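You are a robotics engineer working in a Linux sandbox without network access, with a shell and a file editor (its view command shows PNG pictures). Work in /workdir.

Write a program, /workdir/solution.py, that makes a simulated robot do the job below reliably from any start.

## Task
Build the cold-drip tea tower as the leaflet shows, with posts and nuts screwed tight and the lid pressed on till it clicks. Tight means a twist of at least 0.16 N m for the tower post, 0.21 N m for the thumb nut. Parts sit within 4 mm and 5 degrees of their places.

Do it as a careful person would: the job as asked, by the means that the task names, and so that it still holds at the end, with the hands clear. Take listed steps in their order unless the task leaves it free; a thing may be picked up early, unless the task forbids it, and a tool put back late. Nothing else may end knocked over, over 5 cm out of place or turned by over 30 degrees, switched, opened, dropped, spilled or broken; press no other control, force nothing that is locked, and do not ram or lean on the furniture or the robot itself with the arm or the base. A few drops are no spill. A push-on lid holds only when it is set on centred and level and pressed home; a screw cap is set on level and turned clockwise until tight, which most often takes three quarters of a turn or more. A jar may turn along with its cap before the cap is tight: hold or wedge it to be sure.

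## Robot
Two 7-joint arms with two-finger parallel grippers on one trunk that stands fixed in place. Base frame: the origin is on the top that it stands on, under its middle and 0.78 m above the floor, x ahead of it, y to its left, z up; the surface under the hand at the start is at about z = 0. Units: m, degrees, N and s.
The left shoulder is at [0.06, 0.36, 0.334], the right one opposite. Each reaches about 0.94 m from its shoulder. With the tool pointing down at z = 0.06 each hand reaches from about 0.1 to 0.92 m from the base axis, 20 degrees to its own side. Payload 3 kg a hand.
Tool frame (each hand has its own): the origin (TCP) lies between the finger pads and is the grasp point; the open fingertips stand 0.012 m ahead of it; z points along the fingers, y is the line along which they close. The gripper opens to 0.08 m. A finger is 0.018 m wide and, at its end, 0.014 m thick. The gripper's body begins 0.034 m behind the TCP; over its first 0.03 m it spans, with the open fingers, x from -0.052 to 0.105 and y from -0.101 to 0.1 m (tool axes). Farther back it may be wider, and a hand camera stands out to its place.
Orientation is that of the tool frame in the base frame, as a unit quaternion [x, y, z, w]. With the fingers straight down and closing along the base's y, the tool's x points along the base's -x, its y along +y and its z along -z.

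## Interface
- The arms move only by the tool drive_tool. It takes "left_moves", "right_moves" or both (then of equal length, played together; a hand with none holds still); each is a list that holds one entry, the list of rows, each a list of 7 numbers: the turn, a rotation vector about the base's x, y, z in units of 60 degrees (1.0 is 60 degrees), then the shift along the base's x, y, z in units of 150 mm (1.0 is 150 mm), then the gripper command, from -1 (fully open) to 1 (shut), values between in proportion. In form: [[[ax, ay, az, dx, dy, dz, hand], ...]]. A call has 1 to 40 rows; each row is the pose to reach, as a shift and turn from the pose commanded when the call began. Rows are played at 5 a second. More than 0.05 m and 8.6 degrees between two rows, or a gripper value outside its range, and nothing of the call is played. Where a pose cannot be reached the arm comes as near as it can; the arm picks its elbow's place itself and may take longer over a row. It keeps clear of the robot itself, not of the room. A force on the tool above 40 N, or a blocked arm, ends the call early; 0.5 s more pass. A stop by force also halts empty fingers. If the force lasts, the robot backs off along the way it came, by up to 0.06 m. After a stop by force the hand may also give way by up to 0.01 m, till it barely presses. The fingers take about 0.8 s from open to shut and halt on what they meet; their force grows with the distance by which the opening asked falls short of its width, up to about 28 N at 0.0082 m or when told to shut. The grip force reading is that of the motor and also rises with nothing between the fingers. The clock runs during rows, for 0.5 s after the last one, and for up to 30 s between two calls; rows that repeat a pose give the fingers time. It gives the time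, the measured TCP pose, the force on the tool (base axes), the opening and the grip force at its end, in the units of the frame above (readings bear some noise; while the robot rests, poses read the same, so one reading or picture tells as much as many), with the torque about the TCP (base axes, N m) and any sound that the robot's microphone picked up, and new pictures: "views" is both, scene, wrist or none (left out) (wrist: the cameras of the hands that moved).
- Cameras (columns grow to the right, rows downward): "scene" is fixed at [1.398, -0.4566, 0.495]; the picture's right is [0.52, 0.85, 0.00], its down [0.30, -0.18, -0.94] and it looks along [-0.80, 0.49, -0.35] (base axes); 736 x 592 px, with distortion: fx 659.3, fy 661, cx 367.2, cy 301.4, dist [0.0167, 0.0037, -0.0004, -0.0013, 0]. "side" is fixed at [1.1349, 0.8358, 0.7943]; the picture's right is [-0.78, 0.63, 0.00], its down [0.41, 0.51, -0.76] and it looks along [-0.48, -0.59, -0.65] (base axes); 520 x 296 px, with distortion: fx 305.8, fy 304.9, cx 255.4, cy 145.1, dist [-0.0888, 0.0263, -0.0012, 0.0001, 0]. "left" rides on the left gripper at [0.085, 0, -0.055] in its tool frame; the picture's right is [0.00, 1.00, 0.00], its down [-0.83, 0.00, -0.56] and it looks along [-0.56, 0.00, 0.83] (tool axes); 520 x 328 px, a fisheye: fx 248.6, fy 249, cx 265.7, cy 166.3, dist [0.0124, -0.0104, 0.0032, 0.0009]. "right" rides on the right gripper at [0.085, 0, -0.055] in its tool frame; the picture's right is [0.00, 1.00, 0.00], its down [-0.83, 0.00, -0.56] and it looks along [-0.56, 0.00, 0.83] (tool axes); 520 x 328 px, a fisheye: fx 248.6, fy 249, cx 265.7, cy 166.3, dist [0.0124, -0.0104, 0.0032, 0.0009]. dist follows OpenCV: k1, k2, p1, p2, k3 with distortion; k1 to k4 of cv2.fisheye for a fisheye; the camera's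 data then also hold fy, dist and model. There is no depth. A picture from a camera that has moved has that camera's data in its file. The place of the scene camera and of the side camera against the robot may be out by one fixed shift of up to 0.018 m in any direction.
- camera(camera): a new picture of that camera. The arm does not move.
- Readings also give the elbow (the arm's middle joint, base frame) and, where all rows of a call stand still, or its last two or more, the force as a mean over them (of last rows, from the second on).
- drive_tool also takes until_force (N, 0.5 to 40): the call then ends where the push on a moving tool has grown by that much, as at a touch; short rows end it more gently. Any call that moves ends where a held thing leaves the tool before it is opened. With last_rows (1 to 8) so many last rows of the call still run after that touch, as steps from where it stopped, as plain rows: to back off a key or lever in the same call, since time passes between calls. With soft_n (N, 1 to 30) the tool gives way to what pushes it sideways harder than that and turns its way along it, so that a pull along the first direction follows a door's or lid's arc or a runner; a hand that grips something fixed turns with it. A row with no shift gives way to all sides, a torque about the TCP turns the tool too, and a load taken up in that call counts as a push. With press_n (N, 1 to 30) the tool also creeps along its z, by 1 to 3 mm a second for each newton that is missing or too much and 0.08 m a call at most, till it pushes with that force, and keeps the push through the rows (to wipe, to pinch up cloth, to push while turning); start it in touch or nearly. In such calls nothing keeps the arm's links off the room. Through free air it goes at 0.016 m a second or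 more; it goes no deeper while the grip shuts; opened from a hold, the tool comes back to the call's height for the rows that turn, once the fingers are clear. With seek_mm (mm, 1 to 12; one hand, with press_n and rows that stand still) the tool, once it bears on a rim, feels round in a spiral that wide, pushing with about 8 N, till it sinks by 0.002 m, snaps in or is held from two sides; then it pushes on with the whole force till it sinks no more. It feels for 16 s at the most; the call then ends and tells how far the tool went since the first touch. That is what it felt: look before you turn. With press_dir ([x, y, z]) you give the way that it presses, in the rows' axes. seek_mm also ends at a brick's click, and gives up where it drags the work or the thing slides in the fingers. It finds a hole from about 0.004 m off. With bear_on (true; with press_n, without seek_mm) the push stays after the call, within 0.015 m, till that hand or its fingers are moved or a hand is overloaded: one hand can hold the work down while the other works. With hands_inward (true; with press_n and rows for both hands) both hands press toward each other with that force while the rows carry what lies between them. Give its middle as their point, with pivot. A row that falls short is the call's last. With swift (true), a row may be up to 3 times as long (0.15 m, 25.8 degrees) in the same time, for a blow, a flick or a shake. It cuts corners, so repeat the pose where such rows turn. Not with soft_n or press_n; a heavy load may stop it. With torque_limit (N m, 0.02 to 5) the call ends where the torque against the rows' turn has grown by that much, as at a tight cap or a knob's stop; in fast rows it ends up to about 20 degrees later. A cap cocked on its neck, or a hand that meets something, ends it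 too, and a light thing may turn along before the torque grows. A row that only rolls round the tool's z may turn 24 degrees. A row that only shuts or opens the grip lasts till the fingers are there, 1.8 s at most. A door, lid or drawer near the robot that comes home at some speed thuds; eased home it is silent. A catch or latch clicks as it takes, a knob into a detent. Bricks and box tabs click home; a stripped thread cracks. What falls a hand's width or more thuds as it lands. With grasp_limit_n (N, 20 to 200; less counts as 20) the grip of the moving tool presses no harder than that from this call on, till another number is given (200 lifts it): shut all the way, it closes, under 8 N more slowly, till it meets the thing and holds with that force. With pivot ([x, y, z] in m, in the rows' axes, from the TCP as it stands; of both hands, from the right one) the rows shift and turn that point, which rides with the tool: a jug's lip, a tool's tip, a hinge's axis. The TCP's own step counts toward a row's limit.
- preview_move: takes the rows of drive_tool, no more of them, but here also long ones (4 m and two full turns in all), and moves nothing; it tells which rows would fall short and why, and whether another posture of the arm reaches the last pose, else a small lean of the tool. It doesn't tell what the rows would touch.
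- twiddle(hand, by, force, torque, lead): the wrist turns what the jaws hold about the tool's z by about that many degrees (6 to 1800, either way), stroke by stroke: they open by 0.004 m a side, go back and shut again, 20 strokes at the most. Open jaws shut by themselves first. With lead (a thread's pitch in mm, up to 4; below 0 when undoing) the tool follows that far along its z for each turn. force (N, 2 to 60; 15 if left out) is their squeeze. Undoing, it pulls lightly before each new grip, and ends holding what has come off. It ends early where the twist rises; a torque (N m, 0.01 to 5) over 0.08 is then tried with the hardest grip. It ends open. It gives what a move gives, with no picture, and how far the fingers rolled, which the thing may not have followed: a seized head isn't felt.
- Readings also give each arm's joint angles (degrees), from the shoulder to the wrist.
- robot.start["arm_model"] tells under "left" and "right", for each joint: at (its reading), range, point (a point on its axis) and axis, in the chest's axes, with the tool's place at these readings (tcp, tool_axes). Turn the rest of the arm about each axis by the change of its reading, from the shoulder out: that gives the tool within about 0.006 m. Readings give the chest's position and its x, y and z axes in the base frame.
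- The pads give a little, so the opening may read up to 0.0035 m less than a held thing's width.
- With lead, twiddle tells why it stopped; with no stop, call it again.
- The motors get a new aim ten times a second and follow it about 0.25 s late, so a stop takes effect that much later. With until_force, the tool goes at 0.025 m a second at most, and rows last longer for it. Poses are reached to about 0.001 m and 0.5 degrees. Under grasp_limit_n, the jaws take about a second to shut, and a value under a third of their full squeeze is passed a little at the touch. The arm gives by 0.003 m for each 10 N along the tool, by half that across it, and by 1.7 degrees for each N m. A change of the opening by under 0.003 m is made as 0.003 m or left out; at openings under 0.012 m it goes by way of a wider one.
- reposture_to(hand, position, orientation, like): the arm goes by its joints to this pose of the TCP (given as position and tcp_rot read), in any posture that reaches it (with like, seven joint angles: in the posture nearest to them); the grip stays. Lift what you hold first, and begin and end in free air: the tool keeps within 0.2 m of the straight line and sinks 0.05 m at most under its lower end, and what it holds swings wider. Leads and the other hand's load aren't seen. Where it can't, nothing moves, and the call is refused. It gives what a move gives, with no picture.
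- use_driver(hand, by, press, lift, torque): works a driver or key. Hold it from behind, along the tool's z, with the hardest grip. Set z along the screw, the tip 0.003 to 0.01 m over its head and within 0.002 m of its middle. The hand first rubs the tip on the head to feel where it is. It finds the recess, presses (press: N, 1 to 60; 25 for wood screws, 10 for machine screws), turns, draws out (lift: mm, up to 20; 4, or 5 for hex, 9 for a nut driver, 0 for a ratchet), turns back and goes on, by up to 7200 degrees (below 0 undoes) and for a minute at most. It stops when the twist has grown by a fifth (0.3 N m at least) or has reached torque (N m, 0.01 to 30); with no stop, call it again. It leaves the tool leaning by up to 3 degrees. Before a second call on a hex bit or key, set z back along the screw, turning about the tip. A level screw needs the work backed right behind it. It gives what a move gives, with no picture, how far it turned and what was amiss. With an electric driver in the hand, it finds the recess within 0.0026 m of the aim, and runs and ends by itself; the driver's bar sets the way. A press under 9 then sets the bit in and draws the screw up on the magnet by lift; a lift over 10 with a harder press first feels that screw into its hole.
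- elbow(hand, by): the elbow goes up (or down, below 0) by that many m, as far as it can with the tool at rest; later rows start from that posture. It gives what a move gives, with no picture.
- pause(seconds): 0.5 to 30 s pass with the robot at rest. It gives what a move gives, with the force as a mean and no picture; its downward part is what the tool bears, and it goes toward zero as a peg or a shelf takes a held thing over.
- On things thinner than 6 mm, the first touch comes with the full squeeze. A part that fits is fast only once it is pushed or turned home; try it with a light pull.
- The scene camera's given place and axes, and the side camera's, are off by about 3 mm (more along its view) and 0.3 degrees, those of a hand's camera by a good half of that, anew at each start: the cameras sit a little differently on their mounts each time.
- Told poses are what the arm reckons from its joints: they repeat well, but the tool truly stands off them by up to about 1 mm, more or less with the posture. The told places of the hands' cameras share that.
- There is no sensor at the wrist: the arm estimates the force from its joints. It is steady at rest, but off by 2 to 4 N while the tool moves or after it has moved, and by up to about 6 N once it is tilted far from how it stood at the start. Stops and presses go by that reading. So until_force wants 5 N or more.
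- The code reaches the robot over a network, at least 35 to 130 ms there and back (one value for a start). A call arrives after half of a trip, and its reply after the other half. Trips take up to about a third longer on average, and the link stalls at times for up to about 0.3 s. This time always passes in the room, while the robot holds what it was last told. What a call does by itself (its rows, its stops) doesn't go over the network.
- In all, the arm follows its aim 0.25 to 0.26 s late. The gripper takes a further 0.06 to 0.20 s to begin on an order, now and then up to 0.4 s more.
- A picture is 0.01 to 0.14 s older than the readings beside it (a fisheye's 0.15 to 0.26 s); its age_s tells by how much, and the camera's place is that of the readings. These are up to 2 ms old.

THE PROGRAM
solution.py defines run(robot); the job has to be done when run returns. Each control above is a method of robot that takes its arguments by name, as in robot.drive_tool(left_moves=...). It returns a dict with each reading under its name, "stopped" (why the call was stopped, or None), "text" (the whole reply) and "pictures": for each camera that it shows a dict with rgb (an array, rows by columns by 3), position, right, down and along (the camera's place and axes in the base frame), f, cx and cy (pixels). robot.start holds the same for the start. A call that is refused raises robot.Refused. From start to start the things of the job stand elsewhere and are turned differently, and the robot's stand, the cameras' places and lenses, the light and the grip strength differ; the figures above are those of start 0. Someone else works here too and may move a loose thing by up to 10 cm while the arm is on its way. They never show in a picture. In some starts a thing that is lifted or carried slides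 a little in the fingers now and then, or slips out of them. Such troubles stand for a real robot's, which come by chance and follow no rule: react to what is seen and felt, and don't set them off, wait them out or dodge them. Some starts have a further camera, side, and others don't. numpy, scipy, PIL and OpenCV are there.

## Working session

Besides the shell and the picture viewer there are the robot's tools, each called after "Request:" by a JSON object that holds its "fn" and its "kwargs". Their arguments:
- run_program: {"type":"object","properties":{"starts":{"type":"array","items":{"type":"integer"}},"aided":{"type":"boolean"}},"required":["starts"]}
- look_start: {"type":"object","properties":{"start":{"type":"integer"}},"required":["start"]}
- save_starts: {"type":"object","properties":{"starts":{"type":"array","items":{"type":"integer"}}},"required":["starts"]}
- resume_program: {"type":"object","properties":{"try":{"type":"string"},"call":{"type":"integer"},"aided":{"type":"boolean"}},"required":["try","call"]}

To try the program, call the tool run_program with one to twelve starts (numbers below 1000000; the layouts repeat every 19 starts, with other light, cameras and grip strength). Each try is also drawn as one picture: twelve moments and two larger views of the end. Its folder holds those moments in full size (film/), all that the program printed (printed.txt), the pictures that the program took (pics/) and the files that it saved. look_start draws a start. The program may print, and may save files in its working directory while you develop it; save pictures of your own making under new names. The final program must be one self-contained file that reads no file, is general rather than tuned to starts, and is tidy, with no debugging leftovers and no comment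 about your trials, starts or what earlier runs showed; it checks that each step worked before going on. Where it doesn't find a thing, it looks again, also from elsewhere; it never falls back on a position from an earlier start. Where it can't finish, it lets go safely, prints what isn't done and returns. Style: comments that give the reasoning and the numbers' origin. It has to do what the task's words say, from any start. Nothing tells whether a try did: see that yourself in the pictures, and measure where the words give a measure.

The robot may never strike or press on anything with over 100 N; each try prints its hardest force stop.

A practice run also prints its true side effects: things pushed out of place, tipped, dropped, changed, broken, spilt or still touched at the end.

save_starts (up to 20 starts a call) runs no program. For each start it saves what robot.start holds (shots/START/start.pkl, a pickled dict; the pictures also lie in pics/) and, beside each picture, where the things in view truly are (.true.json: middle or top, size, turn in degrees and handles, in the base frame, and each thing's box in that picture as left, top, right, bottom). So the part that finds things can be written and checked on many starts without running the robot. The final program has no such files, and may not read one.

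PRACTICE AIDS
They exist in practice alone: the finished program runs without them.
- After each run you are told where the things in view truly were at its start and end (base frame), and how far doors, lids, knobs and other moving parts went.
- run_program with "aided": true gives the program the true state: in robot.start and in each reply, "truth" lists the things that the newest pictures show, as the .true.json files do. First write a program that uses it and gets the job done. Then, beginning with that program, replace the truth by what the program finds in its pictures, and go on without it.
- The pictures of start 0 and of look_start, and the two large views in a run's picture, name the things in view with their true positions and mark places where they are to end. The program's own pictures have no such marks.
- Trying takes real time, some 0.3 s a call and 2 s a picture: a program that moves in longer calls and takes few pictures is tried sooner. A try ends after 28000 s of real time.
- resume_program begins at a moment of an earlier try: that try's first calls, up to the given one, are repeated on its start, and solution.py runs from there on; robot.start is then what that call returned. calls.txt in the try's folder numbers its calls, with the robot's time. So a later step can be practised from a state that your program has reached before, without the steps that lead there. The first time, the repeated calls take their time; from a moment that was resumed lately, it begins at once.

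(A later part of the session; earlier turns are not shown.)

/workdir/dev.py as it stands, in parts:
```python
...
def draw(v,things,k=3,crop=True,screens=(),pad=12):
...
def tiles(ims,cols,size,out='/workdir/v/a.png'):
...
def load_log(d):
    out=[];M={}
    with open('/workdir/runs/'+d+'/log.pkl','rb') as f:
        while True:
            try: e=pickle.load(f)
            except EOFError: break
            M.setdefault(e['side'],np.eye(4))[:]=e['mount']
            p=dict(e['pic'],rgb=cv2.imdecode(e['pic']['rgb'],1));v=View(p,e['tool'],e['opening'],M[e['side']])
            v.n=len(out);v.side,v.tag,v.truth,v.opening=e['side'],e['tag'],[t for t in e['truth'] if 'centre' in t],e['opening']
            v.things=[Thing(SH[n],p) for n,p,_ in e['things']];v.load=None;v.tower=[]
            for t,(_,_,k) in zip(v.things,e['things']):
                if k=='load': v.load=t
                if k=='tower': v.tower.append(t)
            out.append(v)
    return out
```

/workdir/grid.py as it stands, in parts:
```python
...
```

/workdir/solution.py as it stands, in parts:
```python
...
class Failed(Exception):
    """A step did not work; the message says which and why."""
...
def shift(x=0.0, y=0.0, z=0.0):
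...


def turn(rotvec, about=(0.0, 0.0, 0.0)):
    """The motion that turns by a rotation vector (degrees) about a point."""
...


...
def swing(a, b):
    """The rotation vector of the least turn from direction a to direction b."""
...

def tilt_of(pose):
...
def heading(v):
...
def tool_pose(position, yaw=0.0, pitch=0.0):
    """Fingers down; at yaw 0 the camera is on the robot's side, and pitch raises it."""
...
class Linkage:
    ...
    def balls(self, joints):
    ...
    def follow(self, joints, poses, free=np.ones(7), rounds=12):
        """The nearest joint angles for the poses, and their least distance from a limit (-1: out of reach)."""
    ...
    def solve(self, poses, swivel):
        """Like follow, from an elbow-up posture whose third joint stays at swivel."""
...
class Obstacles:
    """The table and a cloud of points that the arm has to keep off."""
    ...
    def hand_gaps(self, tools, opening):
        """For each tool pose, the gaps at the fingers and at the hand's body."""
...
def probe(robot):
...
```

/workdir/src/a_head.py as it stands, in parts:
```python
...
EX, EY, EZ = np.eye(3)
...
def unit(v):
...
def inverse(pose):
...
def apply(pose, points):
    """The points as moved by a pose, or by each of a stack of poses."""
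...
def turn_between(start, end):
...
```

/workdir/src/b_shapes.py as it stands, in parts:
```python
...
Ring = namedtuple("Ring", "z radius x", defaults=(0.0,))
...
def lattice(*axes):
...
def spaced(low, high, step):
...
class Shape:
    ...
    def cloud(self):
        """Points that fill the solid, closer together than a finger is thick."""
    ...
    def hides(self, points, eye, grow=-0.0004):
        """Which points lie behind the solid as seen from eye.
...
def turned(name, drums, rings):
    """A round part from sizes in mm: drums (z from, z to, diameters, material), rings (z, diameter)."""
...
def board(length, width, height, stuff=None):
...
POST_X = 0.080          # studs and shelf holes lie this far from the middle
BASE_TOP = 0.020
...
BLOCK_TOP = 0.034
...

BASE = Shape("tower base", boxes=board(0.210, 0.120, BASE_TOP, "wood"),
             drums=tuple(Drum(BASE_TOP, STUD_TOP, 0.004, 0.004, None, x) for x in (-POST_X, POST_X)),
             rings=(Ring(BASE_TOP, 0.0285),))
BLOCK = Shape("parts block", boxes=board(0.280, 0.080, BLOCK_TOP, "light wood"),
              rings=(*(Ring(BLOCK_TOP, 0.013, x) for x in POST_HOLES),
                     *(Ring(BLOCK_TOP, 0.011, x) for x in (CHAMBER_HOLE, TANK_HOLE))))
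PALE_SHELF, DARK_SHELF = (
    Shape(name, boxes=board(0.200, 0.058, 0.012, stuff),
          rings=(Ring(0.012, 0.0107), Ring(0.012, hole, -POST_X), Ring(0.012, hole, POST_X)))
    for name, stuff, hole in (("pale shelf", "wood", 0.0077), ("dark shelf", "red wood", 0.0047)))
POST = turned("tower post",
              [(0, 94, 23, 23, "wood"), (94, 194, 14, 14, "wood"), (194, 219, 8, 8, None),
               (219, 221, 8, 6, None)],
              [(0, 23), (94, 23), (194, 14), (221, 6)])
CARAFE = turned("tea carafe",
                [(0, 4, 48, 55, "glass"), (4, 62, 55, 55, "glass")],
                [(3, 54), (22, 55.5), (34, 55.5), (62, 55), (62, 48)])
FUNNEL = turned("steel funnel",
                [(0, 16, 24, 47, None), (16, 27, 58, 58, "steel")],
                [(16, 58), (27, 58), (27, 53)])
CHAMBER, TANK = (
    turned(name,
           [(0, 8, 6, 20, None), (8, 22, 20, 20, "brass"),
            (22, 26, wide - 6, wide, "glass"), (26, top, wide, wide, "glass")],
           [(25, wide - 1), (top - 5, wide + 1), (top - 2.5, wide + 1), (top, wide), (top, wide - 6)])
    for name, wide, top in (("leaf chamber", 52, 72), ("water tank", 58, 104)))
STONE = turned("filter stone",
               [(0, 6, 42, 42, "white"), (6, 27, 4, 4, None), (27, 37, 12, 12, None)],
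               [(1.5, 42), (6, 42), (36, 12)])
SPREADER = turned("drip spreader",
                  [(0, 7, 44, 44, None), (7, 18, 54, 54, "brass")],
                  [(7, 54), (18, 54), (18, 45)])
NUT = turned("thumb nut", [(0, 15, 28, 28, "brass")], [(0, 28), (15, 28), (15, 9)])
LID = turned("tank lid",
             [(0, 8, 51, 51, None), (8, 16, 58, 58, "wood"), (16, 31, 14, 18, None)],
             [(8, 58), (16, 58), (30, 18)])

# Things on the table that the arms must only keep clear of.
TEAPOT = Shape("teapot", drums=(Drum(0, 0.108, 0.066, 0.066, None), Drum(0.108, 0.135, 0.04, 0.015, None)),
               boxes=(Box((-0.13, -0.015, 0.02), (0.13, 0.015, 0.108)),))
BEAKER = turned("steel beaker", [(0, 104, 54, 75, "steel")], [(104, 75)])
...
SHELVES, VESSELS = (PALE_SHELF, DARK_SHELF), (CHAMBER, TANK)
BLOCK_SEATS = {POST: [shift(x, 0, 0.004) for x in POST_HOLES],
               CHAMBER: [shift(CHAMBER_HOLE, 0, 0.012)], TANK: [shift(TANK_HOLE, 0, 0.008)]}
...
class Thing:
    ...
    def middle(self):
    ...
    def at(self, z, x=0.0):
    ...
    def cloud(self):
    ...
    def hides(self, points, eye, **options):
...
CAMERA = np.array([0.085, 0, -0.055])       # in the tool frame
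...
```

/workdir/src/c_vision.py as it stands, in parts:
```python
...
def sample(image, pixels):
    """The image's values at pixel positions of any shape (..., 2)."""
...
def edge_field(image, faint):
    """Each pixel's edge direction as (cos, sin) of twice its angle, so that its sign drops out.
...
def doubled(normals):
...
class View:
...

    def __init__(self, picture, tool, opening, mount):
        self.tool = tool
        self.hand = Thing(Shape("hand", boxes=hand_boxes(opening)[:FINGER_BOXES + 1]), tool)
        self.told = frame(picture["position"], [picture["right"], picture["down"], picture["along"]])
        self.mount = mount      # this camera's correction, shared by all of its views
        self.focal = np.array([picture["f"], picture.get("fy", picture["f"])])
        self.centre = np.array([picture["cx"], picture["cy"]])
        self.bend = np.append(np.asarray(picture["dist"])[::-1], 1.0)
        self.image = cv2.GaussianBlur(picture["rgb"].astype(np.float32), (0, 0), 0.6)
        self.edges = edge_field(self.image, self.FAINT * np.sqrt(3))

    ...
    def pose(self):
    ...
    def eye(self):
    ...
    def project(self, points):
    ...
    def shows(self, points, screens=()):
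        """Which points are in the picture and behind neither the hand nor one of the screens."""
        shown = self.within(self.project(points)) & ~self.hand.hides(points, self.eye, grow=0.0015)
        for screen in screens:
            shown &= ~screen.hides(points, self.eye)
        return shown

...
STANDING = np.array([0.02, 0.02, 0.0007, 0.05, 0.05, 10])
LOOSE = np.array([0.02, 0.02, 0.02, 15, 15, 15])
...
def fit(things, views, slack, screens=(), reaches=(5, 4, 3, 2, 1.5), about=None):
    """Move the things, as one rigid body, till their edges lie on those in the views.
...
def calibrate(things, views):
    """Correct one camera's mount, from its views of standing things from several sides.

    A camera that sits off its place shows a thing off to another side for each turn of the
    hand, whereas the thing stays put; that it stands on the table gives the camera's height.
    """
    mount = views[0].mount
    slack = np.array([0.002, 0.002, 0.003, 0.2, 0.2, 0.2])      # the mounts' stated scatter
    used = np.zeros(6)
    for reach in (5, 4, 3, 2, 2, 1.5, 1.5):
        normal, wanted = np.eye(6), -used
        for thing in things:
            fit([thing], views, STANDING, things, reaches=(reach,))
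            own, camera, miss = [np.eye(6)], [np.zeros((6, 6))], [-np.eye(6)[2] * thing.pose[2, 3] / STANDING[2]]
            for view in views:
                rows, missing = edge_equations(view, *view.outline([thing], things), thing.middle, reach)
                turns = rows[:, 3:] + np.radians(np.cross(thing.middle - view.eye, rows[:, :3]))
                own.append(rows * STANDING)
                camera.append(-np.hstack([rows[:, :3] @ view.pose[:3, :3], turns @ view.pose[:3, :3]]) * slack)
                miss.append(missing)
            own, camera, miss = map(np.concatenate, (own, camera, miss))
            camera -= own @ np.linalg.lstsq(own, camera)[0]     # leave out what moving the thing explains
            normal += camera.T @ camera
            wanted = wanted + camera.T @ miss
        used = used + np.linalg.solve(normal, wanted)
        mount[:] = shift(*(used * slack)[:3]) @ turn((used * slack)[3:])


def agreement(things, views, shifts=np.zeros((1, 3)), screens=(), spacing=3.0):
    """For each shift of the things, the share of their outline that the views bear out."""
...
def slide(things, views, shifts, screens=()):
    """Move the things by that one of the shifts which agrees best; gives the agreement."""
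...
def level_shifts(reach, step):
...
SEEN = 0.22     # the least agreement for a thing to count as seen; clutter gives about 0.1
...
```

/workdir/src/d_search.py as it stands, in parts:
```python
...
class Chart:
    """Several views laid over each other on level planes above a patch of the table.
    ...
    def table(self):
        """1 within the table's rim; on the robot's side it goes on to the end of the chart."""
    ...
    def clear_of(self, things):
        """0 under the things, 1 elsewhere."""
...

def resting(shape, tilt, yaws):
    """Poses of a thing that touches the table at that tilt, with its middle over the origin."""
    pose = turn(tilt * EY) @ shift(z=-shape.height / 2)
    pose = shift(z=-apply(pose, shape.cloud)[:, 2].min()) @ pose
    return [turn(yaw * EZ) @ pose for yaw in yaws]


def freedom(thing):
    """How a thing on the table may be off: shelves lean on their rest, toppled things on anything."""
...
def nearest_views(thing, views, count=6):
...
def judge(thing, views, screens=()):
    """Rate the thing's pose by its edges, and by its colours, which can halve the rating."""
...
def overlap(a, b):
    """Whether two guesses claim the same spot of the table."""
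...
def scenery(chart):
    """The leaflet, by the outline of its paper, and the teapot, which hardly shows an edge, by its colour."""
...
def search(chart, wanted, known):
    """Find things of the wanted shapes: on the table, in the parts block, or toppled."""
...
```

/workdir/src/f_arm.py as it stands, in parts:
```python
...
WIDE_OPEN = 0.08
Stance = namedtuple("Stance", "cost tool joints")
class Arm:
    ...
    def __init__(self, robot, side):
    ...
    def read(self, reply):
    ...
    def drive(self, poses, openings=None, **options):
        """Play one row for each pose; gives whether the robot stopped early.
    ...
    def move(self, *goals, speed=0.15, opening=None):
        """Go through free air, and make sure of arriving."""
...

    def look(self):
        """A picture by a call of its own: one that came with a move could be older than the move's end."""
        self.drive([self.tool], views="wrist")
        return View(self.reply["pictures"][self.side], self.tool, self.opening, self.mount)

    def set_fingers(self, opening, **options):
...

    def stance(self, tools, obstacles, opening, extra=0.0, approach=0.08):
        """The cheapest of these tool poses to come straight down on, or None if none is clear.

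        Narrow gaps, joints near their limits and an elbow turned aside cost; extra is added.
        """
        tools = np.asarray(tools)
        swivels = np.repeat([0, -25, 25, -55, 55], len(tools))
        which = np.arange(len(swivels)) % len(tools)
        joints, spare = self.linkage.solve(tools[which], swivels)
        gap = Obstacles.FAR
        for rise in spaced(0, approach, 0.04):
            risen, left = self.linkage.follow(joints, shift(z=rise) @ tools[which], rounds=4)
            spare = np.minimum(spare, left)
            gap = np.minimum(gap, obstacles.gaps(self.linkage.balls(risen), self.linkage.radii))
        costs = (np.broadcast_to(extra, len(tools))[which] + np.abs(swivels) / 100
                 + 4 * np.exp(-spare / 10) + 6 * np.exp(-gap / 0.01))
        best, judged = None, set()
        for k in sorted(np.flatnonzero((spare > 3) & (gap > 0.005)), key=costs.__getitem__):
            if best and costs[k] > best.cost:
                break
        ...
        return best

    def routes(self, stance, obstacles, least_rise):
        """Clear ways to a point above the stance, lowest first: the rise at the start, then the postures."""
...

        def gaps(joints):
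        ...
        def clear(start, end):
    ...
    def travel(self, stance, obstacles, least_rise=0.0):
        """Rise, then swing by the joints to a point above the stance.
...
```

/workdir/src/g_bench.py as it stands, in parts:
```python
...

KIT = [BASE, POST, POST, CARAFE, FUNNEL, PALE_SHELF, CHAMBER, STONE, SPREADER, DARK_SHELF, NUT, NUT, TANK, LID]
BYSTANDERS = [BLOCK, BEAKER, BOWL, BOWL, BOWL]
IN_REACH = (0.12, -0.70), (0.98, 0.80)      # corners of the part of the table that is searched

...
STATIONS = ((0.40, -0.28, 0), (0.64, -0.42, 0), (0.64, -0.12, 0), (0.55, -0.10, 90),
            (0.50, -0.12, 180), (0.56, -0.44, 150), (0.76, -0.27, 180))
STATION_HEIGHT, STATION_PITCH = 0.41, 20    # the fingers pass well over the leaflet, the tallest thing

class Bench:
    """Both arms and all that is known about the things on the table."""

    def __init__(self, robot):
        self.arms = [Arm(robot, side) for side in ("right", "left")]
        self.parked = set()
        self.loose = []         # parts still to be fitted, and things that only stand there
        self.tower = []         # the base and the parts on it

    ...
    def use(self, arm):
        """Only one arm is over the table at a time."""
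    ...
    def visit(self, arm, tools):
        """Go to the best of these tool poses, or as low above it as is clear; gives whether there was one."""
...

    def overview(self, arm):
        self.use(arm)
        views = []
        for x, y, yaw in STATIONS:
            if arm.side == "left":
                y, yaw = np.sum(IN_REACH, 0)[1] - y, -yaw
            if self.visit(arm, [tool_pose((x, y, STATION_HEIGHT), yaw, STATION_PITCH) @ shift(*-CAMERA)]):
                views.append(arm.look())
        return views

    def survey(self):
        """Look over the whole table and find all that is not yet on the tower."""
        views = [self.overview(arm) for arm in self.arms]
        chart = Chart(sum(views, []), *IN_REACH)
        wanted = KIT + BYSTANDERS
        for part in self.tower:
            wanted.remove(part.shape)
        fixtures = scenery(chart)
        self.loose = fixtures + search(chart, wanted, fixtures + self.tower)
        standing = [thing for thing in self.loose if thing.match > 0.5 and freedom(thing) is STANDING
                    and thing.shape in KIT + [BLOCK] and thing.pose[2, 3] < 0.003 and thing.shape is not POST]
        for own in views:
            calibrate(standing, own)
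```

View /workdir/v/a.png

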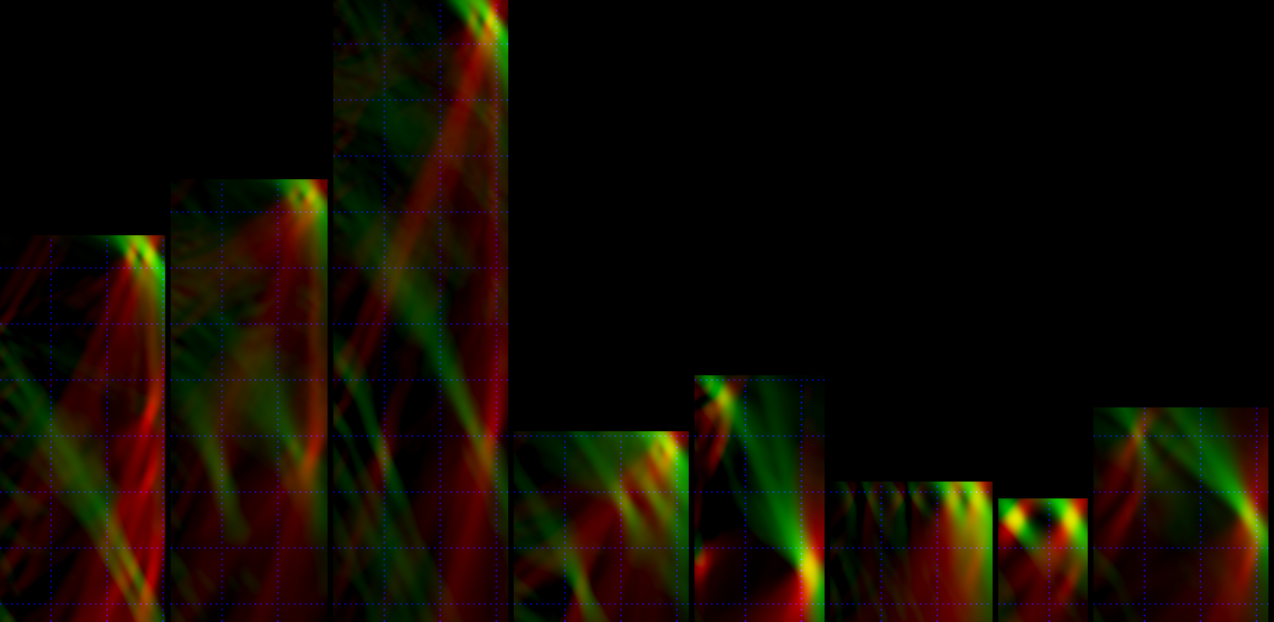

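```bash
cd /workdir && python - <<'E'
s=open('src/b_shapes.py').read()
i=s.index('CARAFE = turned');j=s.index('# Things on the table that')
s=s[:i]+'''CARAFE = turned("tea carafe",
                [(0, 4, 48, 55, "glass"), (4, 62, 55, 55, "glass")],
                [(3.8, 55.2), (21.8, 55.2), (33.8, 55.4), (62, 55), (62, 49)])
FUNNEL = turned("steel funnel",
                [(0, 16, 24, 47, None), (16, 27, 56.5, 57.5, "steel")],
                [(16, 56.5), (27, 57.5), (27, 52.6)])
CHAMBER, TANK = (
    turned(name,
           [(0, 8, 6, 20, None), (8, neck, 20, 20, "brass"),
            (neck, neck + 4, wide - 6, wide, "glass"), (neck + 4, top, wide, wide, "glass")],
           [(8, 20), (neck + 4, wide), (top, wide), (top, wide - 6.3)])
    for name, wide, neck, top in (("leaf chamber", 52, 22, 72), ("water tank", 58, 26, 104)))
STONE = turned("filter stone",
               [(0, 6, 42, 42, "white"), (6, 27, 4, 4, None), (27, 36.5, 10.5, 12, None)],
               [(2, 42), (6, 42.3), (36.3, 12)])
SPREADER = turned("drip spreader",
                  [(0, 7.5, 44, 44, None), (7.5, 18.2, 54, 54, "brass")],
                  [(7.5, 54), (18.2, 54.2), (18.2, 45.6)])
NUT = turned("thumb nut",
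             [(0, 4, 15, 15, None), (4, 15, 28, 28, "brass")],
             [(4, 27.8), (14.8, 27.8), (14.8, 8)])
LID = turned("tank lid",
             [(0, 8, 51, 51, None), (8, 15.5, 58, 58, "wood"), (15.5, 31, 14, 18, None)],
             [(8.3, 58), (15.3, 57.5), (29.5, 17.5)])

'''+s[j:]
open('src/b_shapes.py','w').write(s)
E
cat > t2.py <<'E'
from dev import *
D=[]
for d in ('010_start2','010_start6'):
    V=load_log(d);things=V[-1].things
    if d[-1]=='2': things=[t for t in things if t.shape is not CARAFE]
    st=[t for t in things if t.shape in (NUT,LID,STONE,CARAFE,FUNNEL,SPREADER)]
    for h in('right','left'):
      for W in (V[:14],V):
        calibrate(st,[v for v in W if v.side==h]);m=[v for v in V if v.side==h][0].mount;print(h,m[:3,3]*1000,turn_between(np.eye(4),m))
    for t in things:
        vs=[v for v in V[14:] if np.linalg.norm(v.eye-t.middle)<.30 and v.shows(t.middle[None])[0]]
        if t.shape in (BASE,BLOCK,POST,*SHELVES) and vs:
            fit([t],vs,freedom(t),things);print(t.name,t.pose[2,3],len(vs),end='; ')
            if t.shape not in SHELVES: t.pose[2,3]=.004*(t.shape is POST)
            D.append((t,sorted(vs,key=lambda v:np.linalg.norm(v.eye-t.middle))[:9]))
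ang=np.arange(24)*np.pi/12;O=np.stack([np.cos(ang),np.sin(ang),0*ang],1)
def scan(name,s,c,o,zr,rr):
    zs=np.arange(*zr,.25)/1000;rs=np.arange(*rr,.25)/2000;A=np.zeros((len(zs),len(rs),2));N=A+1e-3
    for t,vs in D:
        if t.shape is not s: continue
        for v in vs:
            L=c+zs[:,None,None,None]*EZ+rs[None,:,None,None]*o
            u=v.project(apply(t.pose,L));n=unit(v.project(apply(t.pose,L+1e-4*np.cross(EZ,o)))-u)[...,::-1]*(1,-1)
            w=sample(v.open_area,u);a=(sample(edge_field(v.image,14),u)*doubled(n)).sum(-1)*w;near=(o*(apply(inverse(t.pose),v.eye)-c)).sum(1)>0
            for k,m in enumerate((near,~near)): A[...,k]+=a[...,m].sum(-1);N[...,k]+=w[...,m].sum(-1)
    A/=N;out=[]
    for k,S in (('near',A[...,0]),('far',A[...,1]),('all',A.mean(2))):
        c=np.argwhere((S>=cv2.dilate(S,np.ones((9,13))))&(S>.15));c=c[np.argsort(-S[tuple(c.T)])][:3]
        out.append(k+' '+' '.join('(%.1f,%.1f:%d)'%(zs[i]*1000,rs[j]*2000,100*S[i,j]) for i,j in c))
    print(s.name,name,*out)
print()
u=np.linspace(-.4,.4,12)
for s in (BASE,BLOCK,*SHELVES):
    l,w,h=np.array(s.boxes[0].high)*(2000,2000,1000)
    scan('long',s,np.outer(np.r_[u,u]*l/1000,EX),np.repeat([EY,-EY],12,0),(-3,h+3),(w-5,w+5))
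    scan('ends',s,np.outer(np.r_[u,u]*w/1000,EY),np.repeat([EX,-EX],12,0),(-3,h+3),(l-5,l+5))
    for x in {BASE:(0,),BLOCK:(-.11,.11,-.105,.105)}.get(s,(0,.08,-.08)): scan(x,s,x*EX,O,(h-7,h+3),(50,64) if s is BASE else (6,30))
scan('',POST,0*EX,O,(85,105),(10,28));scan('',POST,0*EX,O,(185,205),(6,18));scan('',POST,0*EX,O,(212,225),(2,12))
t,vs=[d for d in D if d[0].shape is POST][0]
tiles([draw(v,[t],3,pad=8) for v in vs[:4]],4,330)
E
python t2.py
```

```text
right [ 1.5006  0.8825 -2.0838] [-0.1612  0.0498 -0.0272]
right [ 0.9101 -0.2843 -3.345 ] [-0.3243  0.1327  0.058 ]
left [ 2.2794  2.1013 -1.5947] [ 0.0489  0.115  -0.0616]
left [ 1.615   1.8072 -1.8992] [-0.0186  0.1831 -0.0937]
tower base 0.00015736956395410111 12; pale shelf 0.010328420240845522 13; parts block 0.0005752276285130649 16; dark shelf 0.012078648835066288 11; tower post 0.004657512037779128 21; tower post 0.004835964645958359 21; right [ 0.9196 -0.0424  2.9729] [0.0582 0.0178 0.0222]
right [0.0215 0.5243 0.6386] [0.0972 0.1656 0.0049]
left [ 0.553   2.0073 -0.3311] [-0.0604  0.1137  0.1728]
left [ 0.0273  1.6461 -0.5162] [-0.1214  0.1511  0.2136]
parts block 0.0005390801097269256 8; tower base -1.0676504941297654e-05 13; pale shelf 0.010921158404729453 14; dark shelf 0.012001311870744647 14; tower post 0.004367704461527124 14; tower post 0.004333445839340734 11; 
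tower base long near (19.8,120.8:80) (11.5,121.5:69) (14.0,121.5:68) far (19.8,120.5:88) all (19.8,120.5:84) (9.5,121.5:39)
tower base ends near (20.0,209.8:86) far (20.2,209.8:87) all (20.2,209.8:86)
tower base 0 near (20.2,57.0:41) far (19.5,57.2:75) all (20.0,56.8:58)
parts block long near (34.5,80.0:66) (1.8,80.8:51) (11.0,83.0:37) far (34.2,80.0:60) all (34.5,80.0:63) (1.5,80.5:27) (11.0,83.0:20)
parts block ends near (33.5,280.8:67) far (34.2,280.8:64) all (34.2,280.2:65)
parts block -0.11 near (34.5,25.8:59) far  all (34.2,25.5:35)
parts block 0.11 near (33.8,28.8:26) (31.2,10.8:15) far (34.5,11.2:31) all (31.2,20.8:21)
parts block -0.105 near (34.8,17.8:34) far  all (35.2,18.8:18)
parts block 0.105 near (34.2,20.8:49) far (34.5,20.8:50) all (34.5,20.8:50)
pale shelf long near (11.8,58.5:67) (1.5,59.0:61) far (12.2,57.5:81) all (11.8,58.2:73) (1.2,58.8:35)
pale shelf ends near (11.5,200.5:76) far (12.5,199.0:86) all (12.0,200.2:81)
pale shelf 0 near (11.8,21.2:82) far (11.8,21.2:80) all (11.8,21.2:81)
pale shelf 0.08 near (11.8,15.0:84) far (11.8,15.2:79) all (11.8,15.0:81)
pale shelf -0.08 near (12.0,15.2:87) far (12.0,15.0:88) all (12.0,15.2:88)
dark shelf long near (12.2,58.2:52) (3.0,59.5:39) far (12.2,57.8:66) all (12.0,58.0:59)
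dark shelf ends near (11.5,200.5:60) far (12.5,199.0:68) all (12.0,200.0:64)
dark shelf 0 near (12.2,21.5:65) far (12.0,21.0:69) all (12.0,21.2:66)
dark shelf 0.08 near (11.8,9.0:77) far (12.0,9.0:75) all (11.8,9.0:76)
dark shelf -0.08 near (11.8,8.8:69) far (12.0,9.0:68) all (12.0,9.0:68)
tower post  near (95.5,23.0:18) (95.2,14.0:16) far (94.5,23.2:16) all (95.0,23.0:16)
tower post  near (195.8,8.0:39) (195.0,11.5:28) far  all (196.0,8.2:16)
tower post  near (221.2,5.2:33) far (220.5,7.2:56) all (221.5,5.8:44) (219.8,8.0:30)
```

View /workdir/v/a.png

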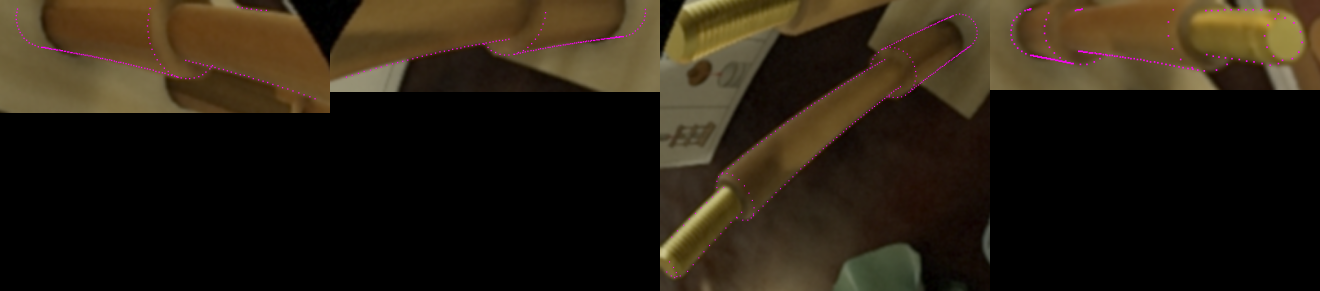

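```bash
cd /workdir
python - <<'E'
s=open('src/b_shapes.py').read()
i=s.index('POST = turned');j=s.index('CARAFE = turned')
s=s[:i]+'''POST = turned("tower post",     # its lowest part is an octagon, 22 across the flats
              [(0, 95, 23, 23, "wood"), (95, 194, 14, 14, "wood"), (194, 196, 14, 11.5, None),
               (196, 221, 8, 8, None)],
              [(0, 23), (95, 23), (195, 13), (196, 8), (221, 6.6)])
'''+s[j:]
s=s.replace('"wood", 0.0077), ("dark shelf", "red wood", 0.0047)','"wood", 0.00755), ("dark shelf", "red wood", 0.0045)').replace("Ring(0.012, 0.0107)","Ring(0.012, 0.0106)").replace("Ring(BLOCK_TOP, 0.011, x)","Ring(BLOCK_TOP, 0.0105, x)").replace("board(0.210, 0.120, BASE","board(0.210, 0.1205, BASE")
open('src/b_shapes.py','w').write(s)

s=open('src/c_vision.py').read()
s=s.replace('''    used = np.zeros(6)
    for reach in (5, 4, 3, 2, 2''','''    used = np.append(mount[:3, 3], turn_between(np.eye(4), mount)) / slack
    for reach in (5, 4, 3, 2, 2''')
open('src/c_vision.py','w').write(s)

s=open('src/f_arm.py').read()
i=s.index('    def stance(');j=s.index('    def routes(')
s=s[:i]+'''    def stance(self, tools, obstacles, opening, approach=0.08, sweep=()):
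        """The cheapest of these tool poses to come straight down on, or None if none is clear.

        sweep lists motions that the tool must be able to follow from there. Narrow gaps,
        joints near their limits, a leaning tool and an elbow turned aside all cost.
        """
        tools = np.asarray(tools)
        swivels = np.repeat([0, -25, 25, -55, 55], len(tools))
        which = np.arange(len(swivels)) % len(tools)
        joints, spare = self.linkage.solve(tools[which], swivels)
        column = [shift(z=rise) for rise in spaced(0, approach, 0.027)]
        gap = Obstacles.FAR
        for motions in (column, sweep):
            moved = joints
            for motion in motions:
                moved, left = self.linkage.follow(moved, motion @ tools[which], rounds=4)
                spare = np.minimum(spare, left)
                gap = np.minimum(gap, obstacles.gaps(self.linkage.balls(moved), self.linkage.radii))
        costs = (((180 - tilt_of(tools[which])) / 40) ** 2 + np.abs(swivels) / 100
                 + 4 * np.exp(-spare / 10) + 6 * np.exp(-gap / 0.01))
        best, judged = None, set()
        for k in sorted(np.flatnonzero((spare > 3) & (gap > 0.005)), key=costs.__getitem__):
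            if best and costs[k] > best.cost:
                break
            if which[k] not in judged:
                judged.add(which[k])
                fingers, body = obstacles.hand_gaps([*column, *sweep] @ tools[which[k]], opening).min(0)
                cost = costs[k] + 2 * np.exp(-fingers / 0.004) + 6 * np.exp(-body / 0.007)
                if fingers > 0.0005 and body > 0.0035 and (not best or cost < best.cost):
                    best = Stance(cost, tools[which[k]], joints[k])
        return best

'''+s[j:]
open('src/f_arm.py','w').write(s)

s=open('src/g_bench.py').read()
i=s.index('    def overview(')
s=s[:i]+'''    def overview(self, arm):
        """Pictures of the arm's half of the table; each survey takes them from other places."""
        self.use(arm)
        dx, dy, dyaw = SURVEY_OFFSETS[self.surveys % len(SURVEY_OFFSETS)]
        views = []
        for x, y, yaw in STATIONS:
            if arm.side == "left":
                y, yaw = np.sum(IN_REACH, 0)[1] - y, -yaw
            tool = tool_pose((x + dx, y + dy, STATION_HEIGHT), yaw + dyaw, STATION_PITCH) @ shift(*-CAMERA)
            if self.visit(arm, [tool, shift(z=0.06) @ tool]):
                views.append(arm.look())
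        return views

    def survey(self):
        """Look over the whole table; find the base and all that is not yet on it."""
        views = {arm: self.overview(arm) for arm in self.arms}
        self.surveys += 1
        self.chart = Chart(sum(views.values(), []), *IN_REACH)
        self.loose = scenery(self.chart)
        for base in search(self.chart, [BASE], self.loose):
            old = self.tower[0] if self.tower else base
            motions = base.pose @ spins(BASE) @ inverse(old.pose)
            self.tower = [part.moved(max(motions, key=np.trace)) for part in self.tower or [base]]
        wanted = KIT + BYSTANDERS
        for part in self.tower[1:]:
            wanted.remove(part.shape)
        self.loose += search(self.chart, wanted, self.loose + self.tower)
        for arm in self.arms:
            if arm not in self.calibrated:
                self.calibrate_camera(arm, views[arm])

    def calibrate_camera(self, arm, views):
        """Calibrate on the overview, then again with close looks all round one part.

        The overview alone leaves the camera up to 2 mm off along its line of sight.
        """
        marks = [thing for thing in self.loose + self.tower[:1] if thing.shape in CLEAR_CUT
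                 and tilt_of(thing.pose) < 1 and agreement([thing], nearest_views(thing, views)) > SEEN]
        if not marks:
            raise Failed(f"the {arm.side} camera sees nothing to be calibrated on")
        calibrate(marks, views)
        self.use(arm)
        near = min(marks, key=lambda thing: np.linalg.norm(thing.middle - arm.linkage.shoulder - 0.55 * EX))
        close = [arm.look() for yaw in (-90, 0, 90, 180) if self.visit(
            arm, [tool_pose(near.at(near.shape.height + 0.06), yaw + off) for off in (0, -20, 20)])]
        calibrate([thing for thing in marks if agreement([thing], close) > 1.5 * SEEN], views + close)
        self.calibrated.add(arm)

    def screens(self, *things):
        """What may hide the things: their neighbours, but for those of glass."""
        return [other for other in self.loose + self.tower
                if other not in things and other.shape not in (CARAFE, *VESSELS, TEAPOT)
                and np.linalg.norm((other.middle - things[0].middle)[:2]) < other.shape.radius + 0.1]

    def locate(self, part, views, slack):
        """Correct the pose of a part that should be within a centimetre of where it was."""
        screens = self.screens(part)
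        slide([part], views, level_shifts(0.01, 0.001), screens)
        fit([part], views, slack, screens, reaches=(4, 3, 2, 1.5))
        judge(part, views[-1:], screens)
        if part.match < SEEN:
            raise Failed(f"the {part.name} is not where it was")

    def locate_tower(self, views, held=None):
        """Correct the tower's pose: its light base creeps when it is worked on."""
        screens = self.screens(*self.tower) + [held] * bool(held)
        slide(self.tower, views, level_shifts(0.008, 0.001), screens)
        fit(self.tower, views, STANDING, screens, reaches=(5, 4, 3, 2, 1.5))
        if agreement(self.tower, views, screens=screens) < SEEN:
            raise Failed("the tower is not where it was")
'''
s=s.replace("KIT = [BASE, POST,","KIT = [POST,").replace("IN_REACH = (","CLEAR_CUT = (BASE, BLOCK, CARAFE, FUNNEL, STONE, SPREADER, NUT, LID)     # sharp edges, known height\nIN_REACH = (")
s=s.replace("\n\n\nclass Bench","\nSURVEY_OFFSETS = ((0, 0, 0), (-0.04, 0.08, 30), (0.02, -0.08, -30))\n\n\nclass Bench")
s=s.replace("        self.parked = set()\n","        self.parked, self.calibrated = set(), set()\n        self.surveys, self.chart = 0, None\n")
open('src/g_bench.py','w').write(s)

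s=open('src/d_search.py').read()
s=s.replace('def resting(','''def spins(shape):
    """The turns about its own axis that leave a shape looking the same."""
    return np.array([turn(yaw * EZ) for yaw in range(0, 360, 10 if shape.is_round else 180)])


def resting(''')
open('src/d_search.py','w').write(s)
E
cat > src/h_handling.py <<'E'
# ---------------------------------------------------------------- picking up and setting down

Grip = namedtuple("Grip", "width pose fits")    # pose: of the tool, in the part's frame
Plan = namedtuple("Plan", "cost arm grip stance")


def grips(width, height, pitches, fits=True, x=0):
    """Grips (sizes in mm) with the tool pitched either way; those that fit may go onto the tower."""
    return [Grip(width / 1000, tool_pose((x / 1000, 0, height / 1000), 0, signed), fits)
            for pitch in pitches for signed in sorted({pitch, -pitch})]


# The fingertips stand 12 mm past the grip's height. Pitched grips reach farther, and they
# set a toppled vessel upright. Shelves are held off their middle, which lets a post rise
# into the gap between the hand's body and its camera.
GRIPS = {
    POST: grips(14, 193, [0]) + grips(14, 183, [30], False) + grips(22.5, 80, [60, 75, 90], False),
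    CARAFE: grips(55, 58, [0, 20, 35]) + grips(55, 54, [60], False) + grips(55, 40, [90], False),
    FUNNEL: grips(57, 28, [0, 15, 30]),
    PALE_SHELF: grips(58, 15, [0], x=-41) + grips(58, 17, [0, 15, 30], False),
    CHAMBER: grips(52, 64, [0, 20, 35, 50, 65]) + grips(52, 50, [80, 90, 100]),
    STONE: grips(11.5, 42, [0]) + grips(11.5, 36, [15, 30], False),
    SPREADER: grips(54, 20, [0, 15, 30]),
    DARK_SHELF: grips(58, 15, [0]) + grips(58, 17, [15, 30], False),
    NUT: grips(28, 15, [0]) + grips(28, 17, [15, 30], False),
    TANK: grips(58, 96, [0, 20, 35, 50, 65]) + grips(58, 65, [90]) + grips(58, 45, [90]),
    LID: grips(17.5, 29, [0]) + grips(17.5, 32, [15, 30], False),
}

# Where a part goes: its foot's place on its support; how far above that it may first touch;
# how far above it the part still stands when the hand lets go; and whether it then slides home.
Seat = namedtuple("Seat", "support place entry proud slides", defaults=(0.0, False))

TOUCH = 6           # the least push that stands out from the force estimate's error of up to 4 N
PECKS = [np.zeros(3)] * 2 + [radius * apply(turn(angle * EZ), EX)     # the chamfers take up 1.2 mm
                             for radius, step in ((0.0016, 60), (0.003, 45)) for angle in range(0, 360, step)]


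def goal_of(seat):
    return seat.support.pose @ seat.place


def gape(grip):
    """The opening that takes the fingers round a part with 9 mm to spare on each side."""
    return min(grip.width + 0.018, WIDE_OPEN)


def onto(part, goal):
    """The least motion that takes a part to a goal, given that it looks the same turned."""
    if part.shape.is_round:
        return shift(*(goal - part.pose)[:3, 3]) @ turn(swing(part.pose[:3, 2], goal[:3, 2]), part.pose[:3, 3])
    return max(goal @ spins(part.shape) @ inverse(part.pose), key=np.trace)


class Handler(Bench):
    """A bench whose arms carry parts from place to place."""

    def landing(self, arm, shape, hold, seat, obstacles, opening):
        """The stance in which a part held so is let go on its seat."""
        tools = shift(z=seat.proud) @ goal_of(seat) @ spins(shape) @ inverse(hold)
        threaded = seat.proud and not seat.slides
        return arm.stance(tools, obstacles, opening, max(seat.entry - seat.proud + 0.035, 0.06),
                          stroke(goal_of(seat)[:3, 3]) if threaded else ())

    def plan(self, part, seat, fitting):
        """The cheapest hand and grip that take a part to a seat in one go, or None."""
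        around, others = Obstacles([*self.loose, *self.tower, part]), self.obstacles(without=[part])
        best = None
        for grip, arm in product(GRIPS[part.shape], self.arms):
            if grip.fits or not fitting:
                tools = part.pose @ spins(part.shape) @ grip.pose
                level = np.abs(tools[:, 2, 1]) < 0.35       # fingers one above the other would roll the part
                pick = arm.stance(tools[level], around, gape(grip))
                land = pick and self.landing(arm, part.shape, inverse(grip.pose), seat, others, grip.width + 0.01)
                if land and (not best or pick.cost + land.cost < best.cost - 0.5):  # earlier grips are surer
                    best = Plan(pick.cost + land.cost, arm, grip, pick)
        return best

    def resting_places(self, part):
        """Seats where a part can wait for another hand or grip: in the block, or on bare table."""
        others = [thing for thing in self.loose + self.tower if thing is not part]
        for block in (thing for thing in others if thing.shape is BLOCK):
            for place in BLOCK_SEATS.get(part.shape, ()):
                there = Thing(part.shape, block.pose @ place)
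                if not any(overlap(there, thing) for thing in others if thing is not block):
                    yield Seat(block, place, BLOCK_TOP - place[2, 3])
        if part.shape not in VESSELS:       # they don't stand on their nozzles
            chart = self.chart
            room = cv2.distanceTransform(chart.bare * chart.table * chart.clear_of(others), cv2.DIST_L2, 3)
            spots = chart.ground[::20, ::20][room[::20, ::20] * chart.CELL > part.shape.radius + 0.03]
            stretch = np.max([np.linalg.norm(spots - arm.linkage.shoulder, axis=1) for arm in self.arms], 0)
            way = np.linalg.norm(spots - part.middle, axis=1)
            for spot in spots[np.argsort(np.maximum(stretch, 0.75) + way / 4)[:12]]:
                yield Seat(Thing(None, shift(*spot)), np.eye(4), 0.003)

    def relay(self, part, seat):
        """Bring a part to a place from where one of the hands can fit it."""
        for rest in self.resting_places(part):
            if self.plan(Thing(part.shape, goal_of(rest)), seat, fitting=True):
                plan = self.plan(part, rest, fitting=False)
                if plan:
                    self.pick(part, plan)
                    self.set_down(plan.arm, rest)
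                    self.let_go(plan.arm)
                    return
        raise Failed(f"no hand can get the {part.name} to its place")

    def pick(self, part, plan):
        """Grip and lift a part. It is looked at twice on the way down, since it may have been moved."""
        arm = plan.arm
        self.use(arm)
        arm.travel(plan.stance, self.obstacles(), 0.08)
        grasp = inverse(part.pose) @ plan.stance.tool
        just_over = max(part.cloud()[:, 2].max() + 0.018 - plan.stance.tool[2, 3], 0.02)
        views = []
        for rise in (0.08, min(just_over, 0.06)):
            arm.move(shift(z=rise) @ part.pose @ grasp, opening=gape(plan.grip))
            views.append(arm.look())
            self.locate(part, views, freedom(part))
        arm.move(shift(z=rise) @ part.pose @ grasp)
        arm.lower(part.pose @ grasp)
        arm.set_fingers(0)
        if not -0.0045 < arm.opening - plan.grip.width < 0.003:     # the pads give by up to 3.5 mm
            raise Failed(f"the fingers did not close on the {part.name}")
        off_centre = apply(inverse(arm.tool), apply(part.pose, grasp[:3, 3]))[1]
        arm.load, arm.hold = part, shift(y=-off_centre) @ inverse(arm.tool) @ part.pose
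        arm.move(shift(z=0.06) @ arm.tool, speed=0.06)
        self.measure_hold(arm, arm.look())

    def measure_hold(self, arm, view):
        """See how the load sits: between flat pads it can slide, and pivot about the line that joins them."""
        part, (x, y, z, tcp) = arm.load, arm.tool[:3].T
        screens = self.screens(part)
        modes = np.kron(np.eye(2), arm.tool[:3, :3]) * (0.002, 0.001, 0.002, 0.3, 2, 0.3)
        side = spaced(-0.012, 0.012, 0.0015)
        slips = lattice(side, side) @ (x, z)
        tried = [part.moved(turn(pivot * y, tcp)) for pivot in (*range(-10, 11), *range(-100, 101, 4))]
        tried.sort(key=lambda thing: -slide([thing], [view], slips, screens))
        tried = [part.moved(np.eye(4))] + tried[:3]
        for thing in tried:
            fit([thing], [view], modes, screens, (4, 3, 2, 1.5), tcp)
            judge(thing, [view], screens)
        tried[0].match *= 1.15      # most often nothing has slipped
        best = max(tried, key=lambda thing: thing.match)
        if best.match < SEEN:
            raise Failed(f"the {part.name} is not seen in the fingers")
        part.pose, part.match, arm.hold = best.pose, best.match, inverse(arm.tool) @ best.pose

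    def check_load(self, arm, seat, views=()):
        """Measure the load and its support in one picture, so that the camera's own error drops out."""
        view = arm.look()
        self.measure_hold(arm, view)
        if seat.support in self.tower:
            self.locate_tower([*views, view])
        elif seat.support in self.loose:
            self.locate(seat.support, [view], STANDING)

    def set_down(self, arm, seat):
        """Carry the load to a seat and lower it there by touch; where it catches, try again beside."""
        part, obstacles = arm.load, self.obstacles(without=[arm.load])
        stance = self.landing(arm, part.shape, arm.hold, seat, obstacles, arm.opening + 0.01)
        if not stance:
            raise Failed(f"the {part.name} cannot be set down as it sits in the fingers")
        arm.travel(stance, obstacles, seat.entry - seat.proud + 0.03)

        def over(height, aside=np.zeros(3)):
            return shift(*aside) @ onto(part, shift(z=height) @ goal_of(seat)) @ arm.tool

        views = []
        if part.shape in SHELVES:       # a shelf hides the tower from straight above
            for side in (-0.09, 0.09):
                arm.move(over(seat.entry + 0.035, side * arm.tool[:3, 1]))
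                views.append(arm.look())
        arm.move(over(seat.entry + 0.03), over(seat.entry + 0.012))
        self.check_load(arm, seat, views)
        for aside in PECKS:
            arm.move(over(seat.entry + 0.006), over(seat.entry + 0.003, aside), speed=0.05)
            overshoot = 0 if seat.slides else 0.002
            arm.drive(arm.way(over(seat.proud - overshoot, aside), speed=0.012), until_force=TOUCH)
            self.check_load(arm, seat, views)
            high = part.pose[2, 3] - goal_of(seat)[2, 3] - seat.proud
            if high < 0.0025 and tilt_of(part.pose) < 4:
                return
            arm.move(shift(z=max(seat.entry - seat.proud - high, 0) + 0.006) @ arm.tool, speed=0.05)
        raise Failed(f"the {part.name} does not go into its place")

    def let_go(self, arm):
        arm.load = None
        arm.set_fingers(min(arm.opening + 0.012, WIDE_OPEN))
        arm.move(shift(z=0.06) @ arm.tool, speed=0.1)
E
python - <<'E'
s=open('/workdir/src/f_arm.py').read()
s=s.replace('''    def look(self):''','''    def lower(self, goal):
        """Go the last bit past a part slowly, and stop at once if the hand meets something."""
        self.drive(self.way(goal, speed=0.025), until_force=8)
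        if np.linalg.norm((goal - self.tool)[:3, 3]) > 0.003:
            raise Failed(f"the {self.side} hand met something")

    def look(self):''')
s=s.replace("self.tool, self.opening, self.mount)","self.tool, self.opening, self.mount, self.load)")
open('/workdir/src/f_arm.py','w').write(s)
s=open('/workdir/src/c_vision.py').read()
s=s.replace("def __init__(self, picture, tool, opening, mount):\n        self.tool = tool\n","def __init__(self, picture, tool, opening, mount, load=None):\n        self.tool = tool\n        self.load, self.load_then = load, copy(load)\n")
s=s.replace('''        for screen in screens:
            shown &= ~screen.hides(points, self.eye)''','''        for screen in screens:
            shown &= ~(self.load_then if screen is self.load else screen).hides(points, self.eye)''')
open('/workdir/src/c_vision.py','w').write(s)
s=open('/workdir/src/g_bench.py').read()
s=s.replace("def locate_tower(self, views, held=None):","def locate_tower(self, views):").replace(" + [held] * bool(held)"," + [arm.load for arm in self.arms if arm.load]")
open('/workdir/src/g_bench.py','w').write(s)
s=open('/workdir/dev.py').read()
s=s.replace("if k=='load': v.load=t","if k=='load': v.load=t;v.load_then=copy(t)")
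open('/workdir/dev.py','w').write(s)
E
cat > src/i_tower.py <<'E'
# ---------------------------------------------------------------- the tower

LEAD = 0.00125          # both threads are M8
ROLL, ROLLS = 23, 7     # one stroke of the wrist: rows just under the 24 degrees that a roll may take

# The leaflet's steps after the base: the part, what it sits on, where along and above
# that one's foot, and the rest of its Seat.
STEPS = (
    (POST, BASE, -POST_X, BASE_TOP, 0.014, 0.0055),
    (POST, BASE, POST_X, BASE_TOP, 0.014, 0.0055),
    (CARAFE, BASE, 0, 0.017, 0.004),
    (FUNNEL, CARAFE, 0, 0.046, 0.017),
    (PALE_SHELF, BASE, 0, 0.115, 0.126, 0.028, True),
    (CHAMBER, PALE_SHELF, 0, -0.010, 0.022),
    (STONE, CHAMBER, 0, 0.027, 0.045, 0.016, True),
    (SPREADER, CHAMBER, 0, 0.0645, 0.008),
    (DARK_SHELF, BASE, 0, 0.216, 0.025),
    (NUT, BASE, -POST_X, 0.228, 0.013, 0.0055),
    (NUT, BASE, POST_X, 0.228, 0.013, 0.0055),
    (TANK, DARK_SHELF, 0, -0.014, 0.026),
    (LID, TANK, 0, 0.096, 0.008, 0.003),
)


def stroke(point, step=ROLL, count=ROLLS):
    """The motions of a clockwise stroke about the upright axis through a point, sinking with the thread."""
    return [shift(z=-LEAD * k * step / 360) @ turn(-k * step * EZ, point) for k in range(1, count + 1)]


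class Builder(Handler):
    """Works through the leaflet."""

    def spin_down(self, arm, part, seat):
        """Run a part that the fingers hold from above down its thread, in strokes of the wrist."""
        width = arm.opening
        arm.drive(stroke(part.pose[:3, 3]) @ arm.tool)     # starts the thread, so that the part stands
        arm.load = None
        arm.set_fingers(width + 0.01)
        home = goal_of(seat) @ shift(*GRIPS[part.shape][0].pose[:3, 3])
        yaw = heading(-arm.tool[:3, 0]) + ROLL * ROLLS
        advance = LEAD * ROLL * ROLLS / 360
        for height in np.arange(seat.proud - advance, -2 * advance, -advance):
            start = tool_pose(home[:3, 3] + max(height, 0) * EZ, yaw)
            forth = list(stroke(home[:3, 3]) @ start)
            back = forth[::-1] + [start]
            arm.drive(back + [start] + forth, [width + 0.01] * len(back) + [0] * (ROLLS + 1), torque_limit=0.5)
            arm.set_fingers(width + 0.01)

    def wrench(self, post):
        """Tighten a post by its octagon: on the round top the fingers slip at about 0.1 N m."""
        sweep = stroke(post.pose[:3, 3], 12, 6)
        tools = np.concatenate([post.pose @ spins(POST) @ grip.pose for grip in grips(22, 78, [56, 76])])
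        obstacles = self.obstacles()
        ways = [(arm.stance(tools, obstacles, 0.04, 0.04, sweep), arm) for arm in self.arms]
        stance, arm = min((way for way in ways if way[0]), key=lambda way: way[0].cost, default=(None, None))
        if not stance:
            raise Failed("no hand can get at the post's octagon")
        self.use(arm)
        arm.set_fingers(WIDE_OPEN)
        arm.travel(stance, obstacles)
        grasp = inverse(post.pose) @ stance.tool
        arm.move(shift(z=0.03) @ stance.tool)
        self.locate_tower([arm.look()])
        arm.set_fingers(0.04)
        arm.lower(post.pose @ grasp)
        arm.set_fingers(0)
        for tool in stroke(arm.tool[:3, 3], 12, 6) @ arm.tool:
            if arm.drive(arm.way(tool), torque_limit=0.45):
                break
        self.let_go(arm)

    def fit_part(self, shape, seat):
        parts = [thing for thing in self.loose if thing.shape is shape]
        if not parts:
            raise Failed(f"the {shape.name} is not to be seen")
        plans = [(self.plan(part, seat, fitting=True), part) for part in parts]
        plan, part = min(plans, key=lambda way: way[0].cost if way[0] else np.inf)
        if not plan:
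            self.relay(part, seat)
            plan = self.plan(part, seat, fitting=True)
        if not plan:
            raise Failed(f"no hand can get the {part.name} to its place")
        arm = plan.arm
        self.pick(part, plan)
        self.set_down(arm, seat)
        if shape in (POST, NUT):
            self.spin_down(arm, part, seat)
        if shape is LID:
            arm.drive(arm.way(shift(z=-0.018) @ arm.tool, speed=0.008), until_force=26)
        self.let_go(arm)
        self.inspect(arm, part, seat)
        self.loose.remove(part)
        self.tower.append(part)
        if shape is POST:
            self.wrench(part)

    def inspect(self, arm, part, seat):
        view = arm.look()
        part.pose = onto(part, goal_of(seat)) @ part.pose
        self.locate_tower([view])
        part.pose = onto(part, goal_of(seat)) @ part.pose
        self.locate(part, [view], LOOSE)
        print("inspect", part.name, (part.pose - goal_of(seat))[:3, 3] * 1000, tilt_of(part.pose), part.match)
        part.pose = onto(part, goal_of(seat)) @ part.pose

    def build(self):
        self.survey()
        for shape, under, x, z, *rest in STEPS:
            support = next(part for part in self.tower if part.shape is under)
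            self.fit_part(shape, Seat(support, shift(x, 0, z), *rest))


def run(robot):
    Builder(robot).build()
E
```

```text
(no output)
```

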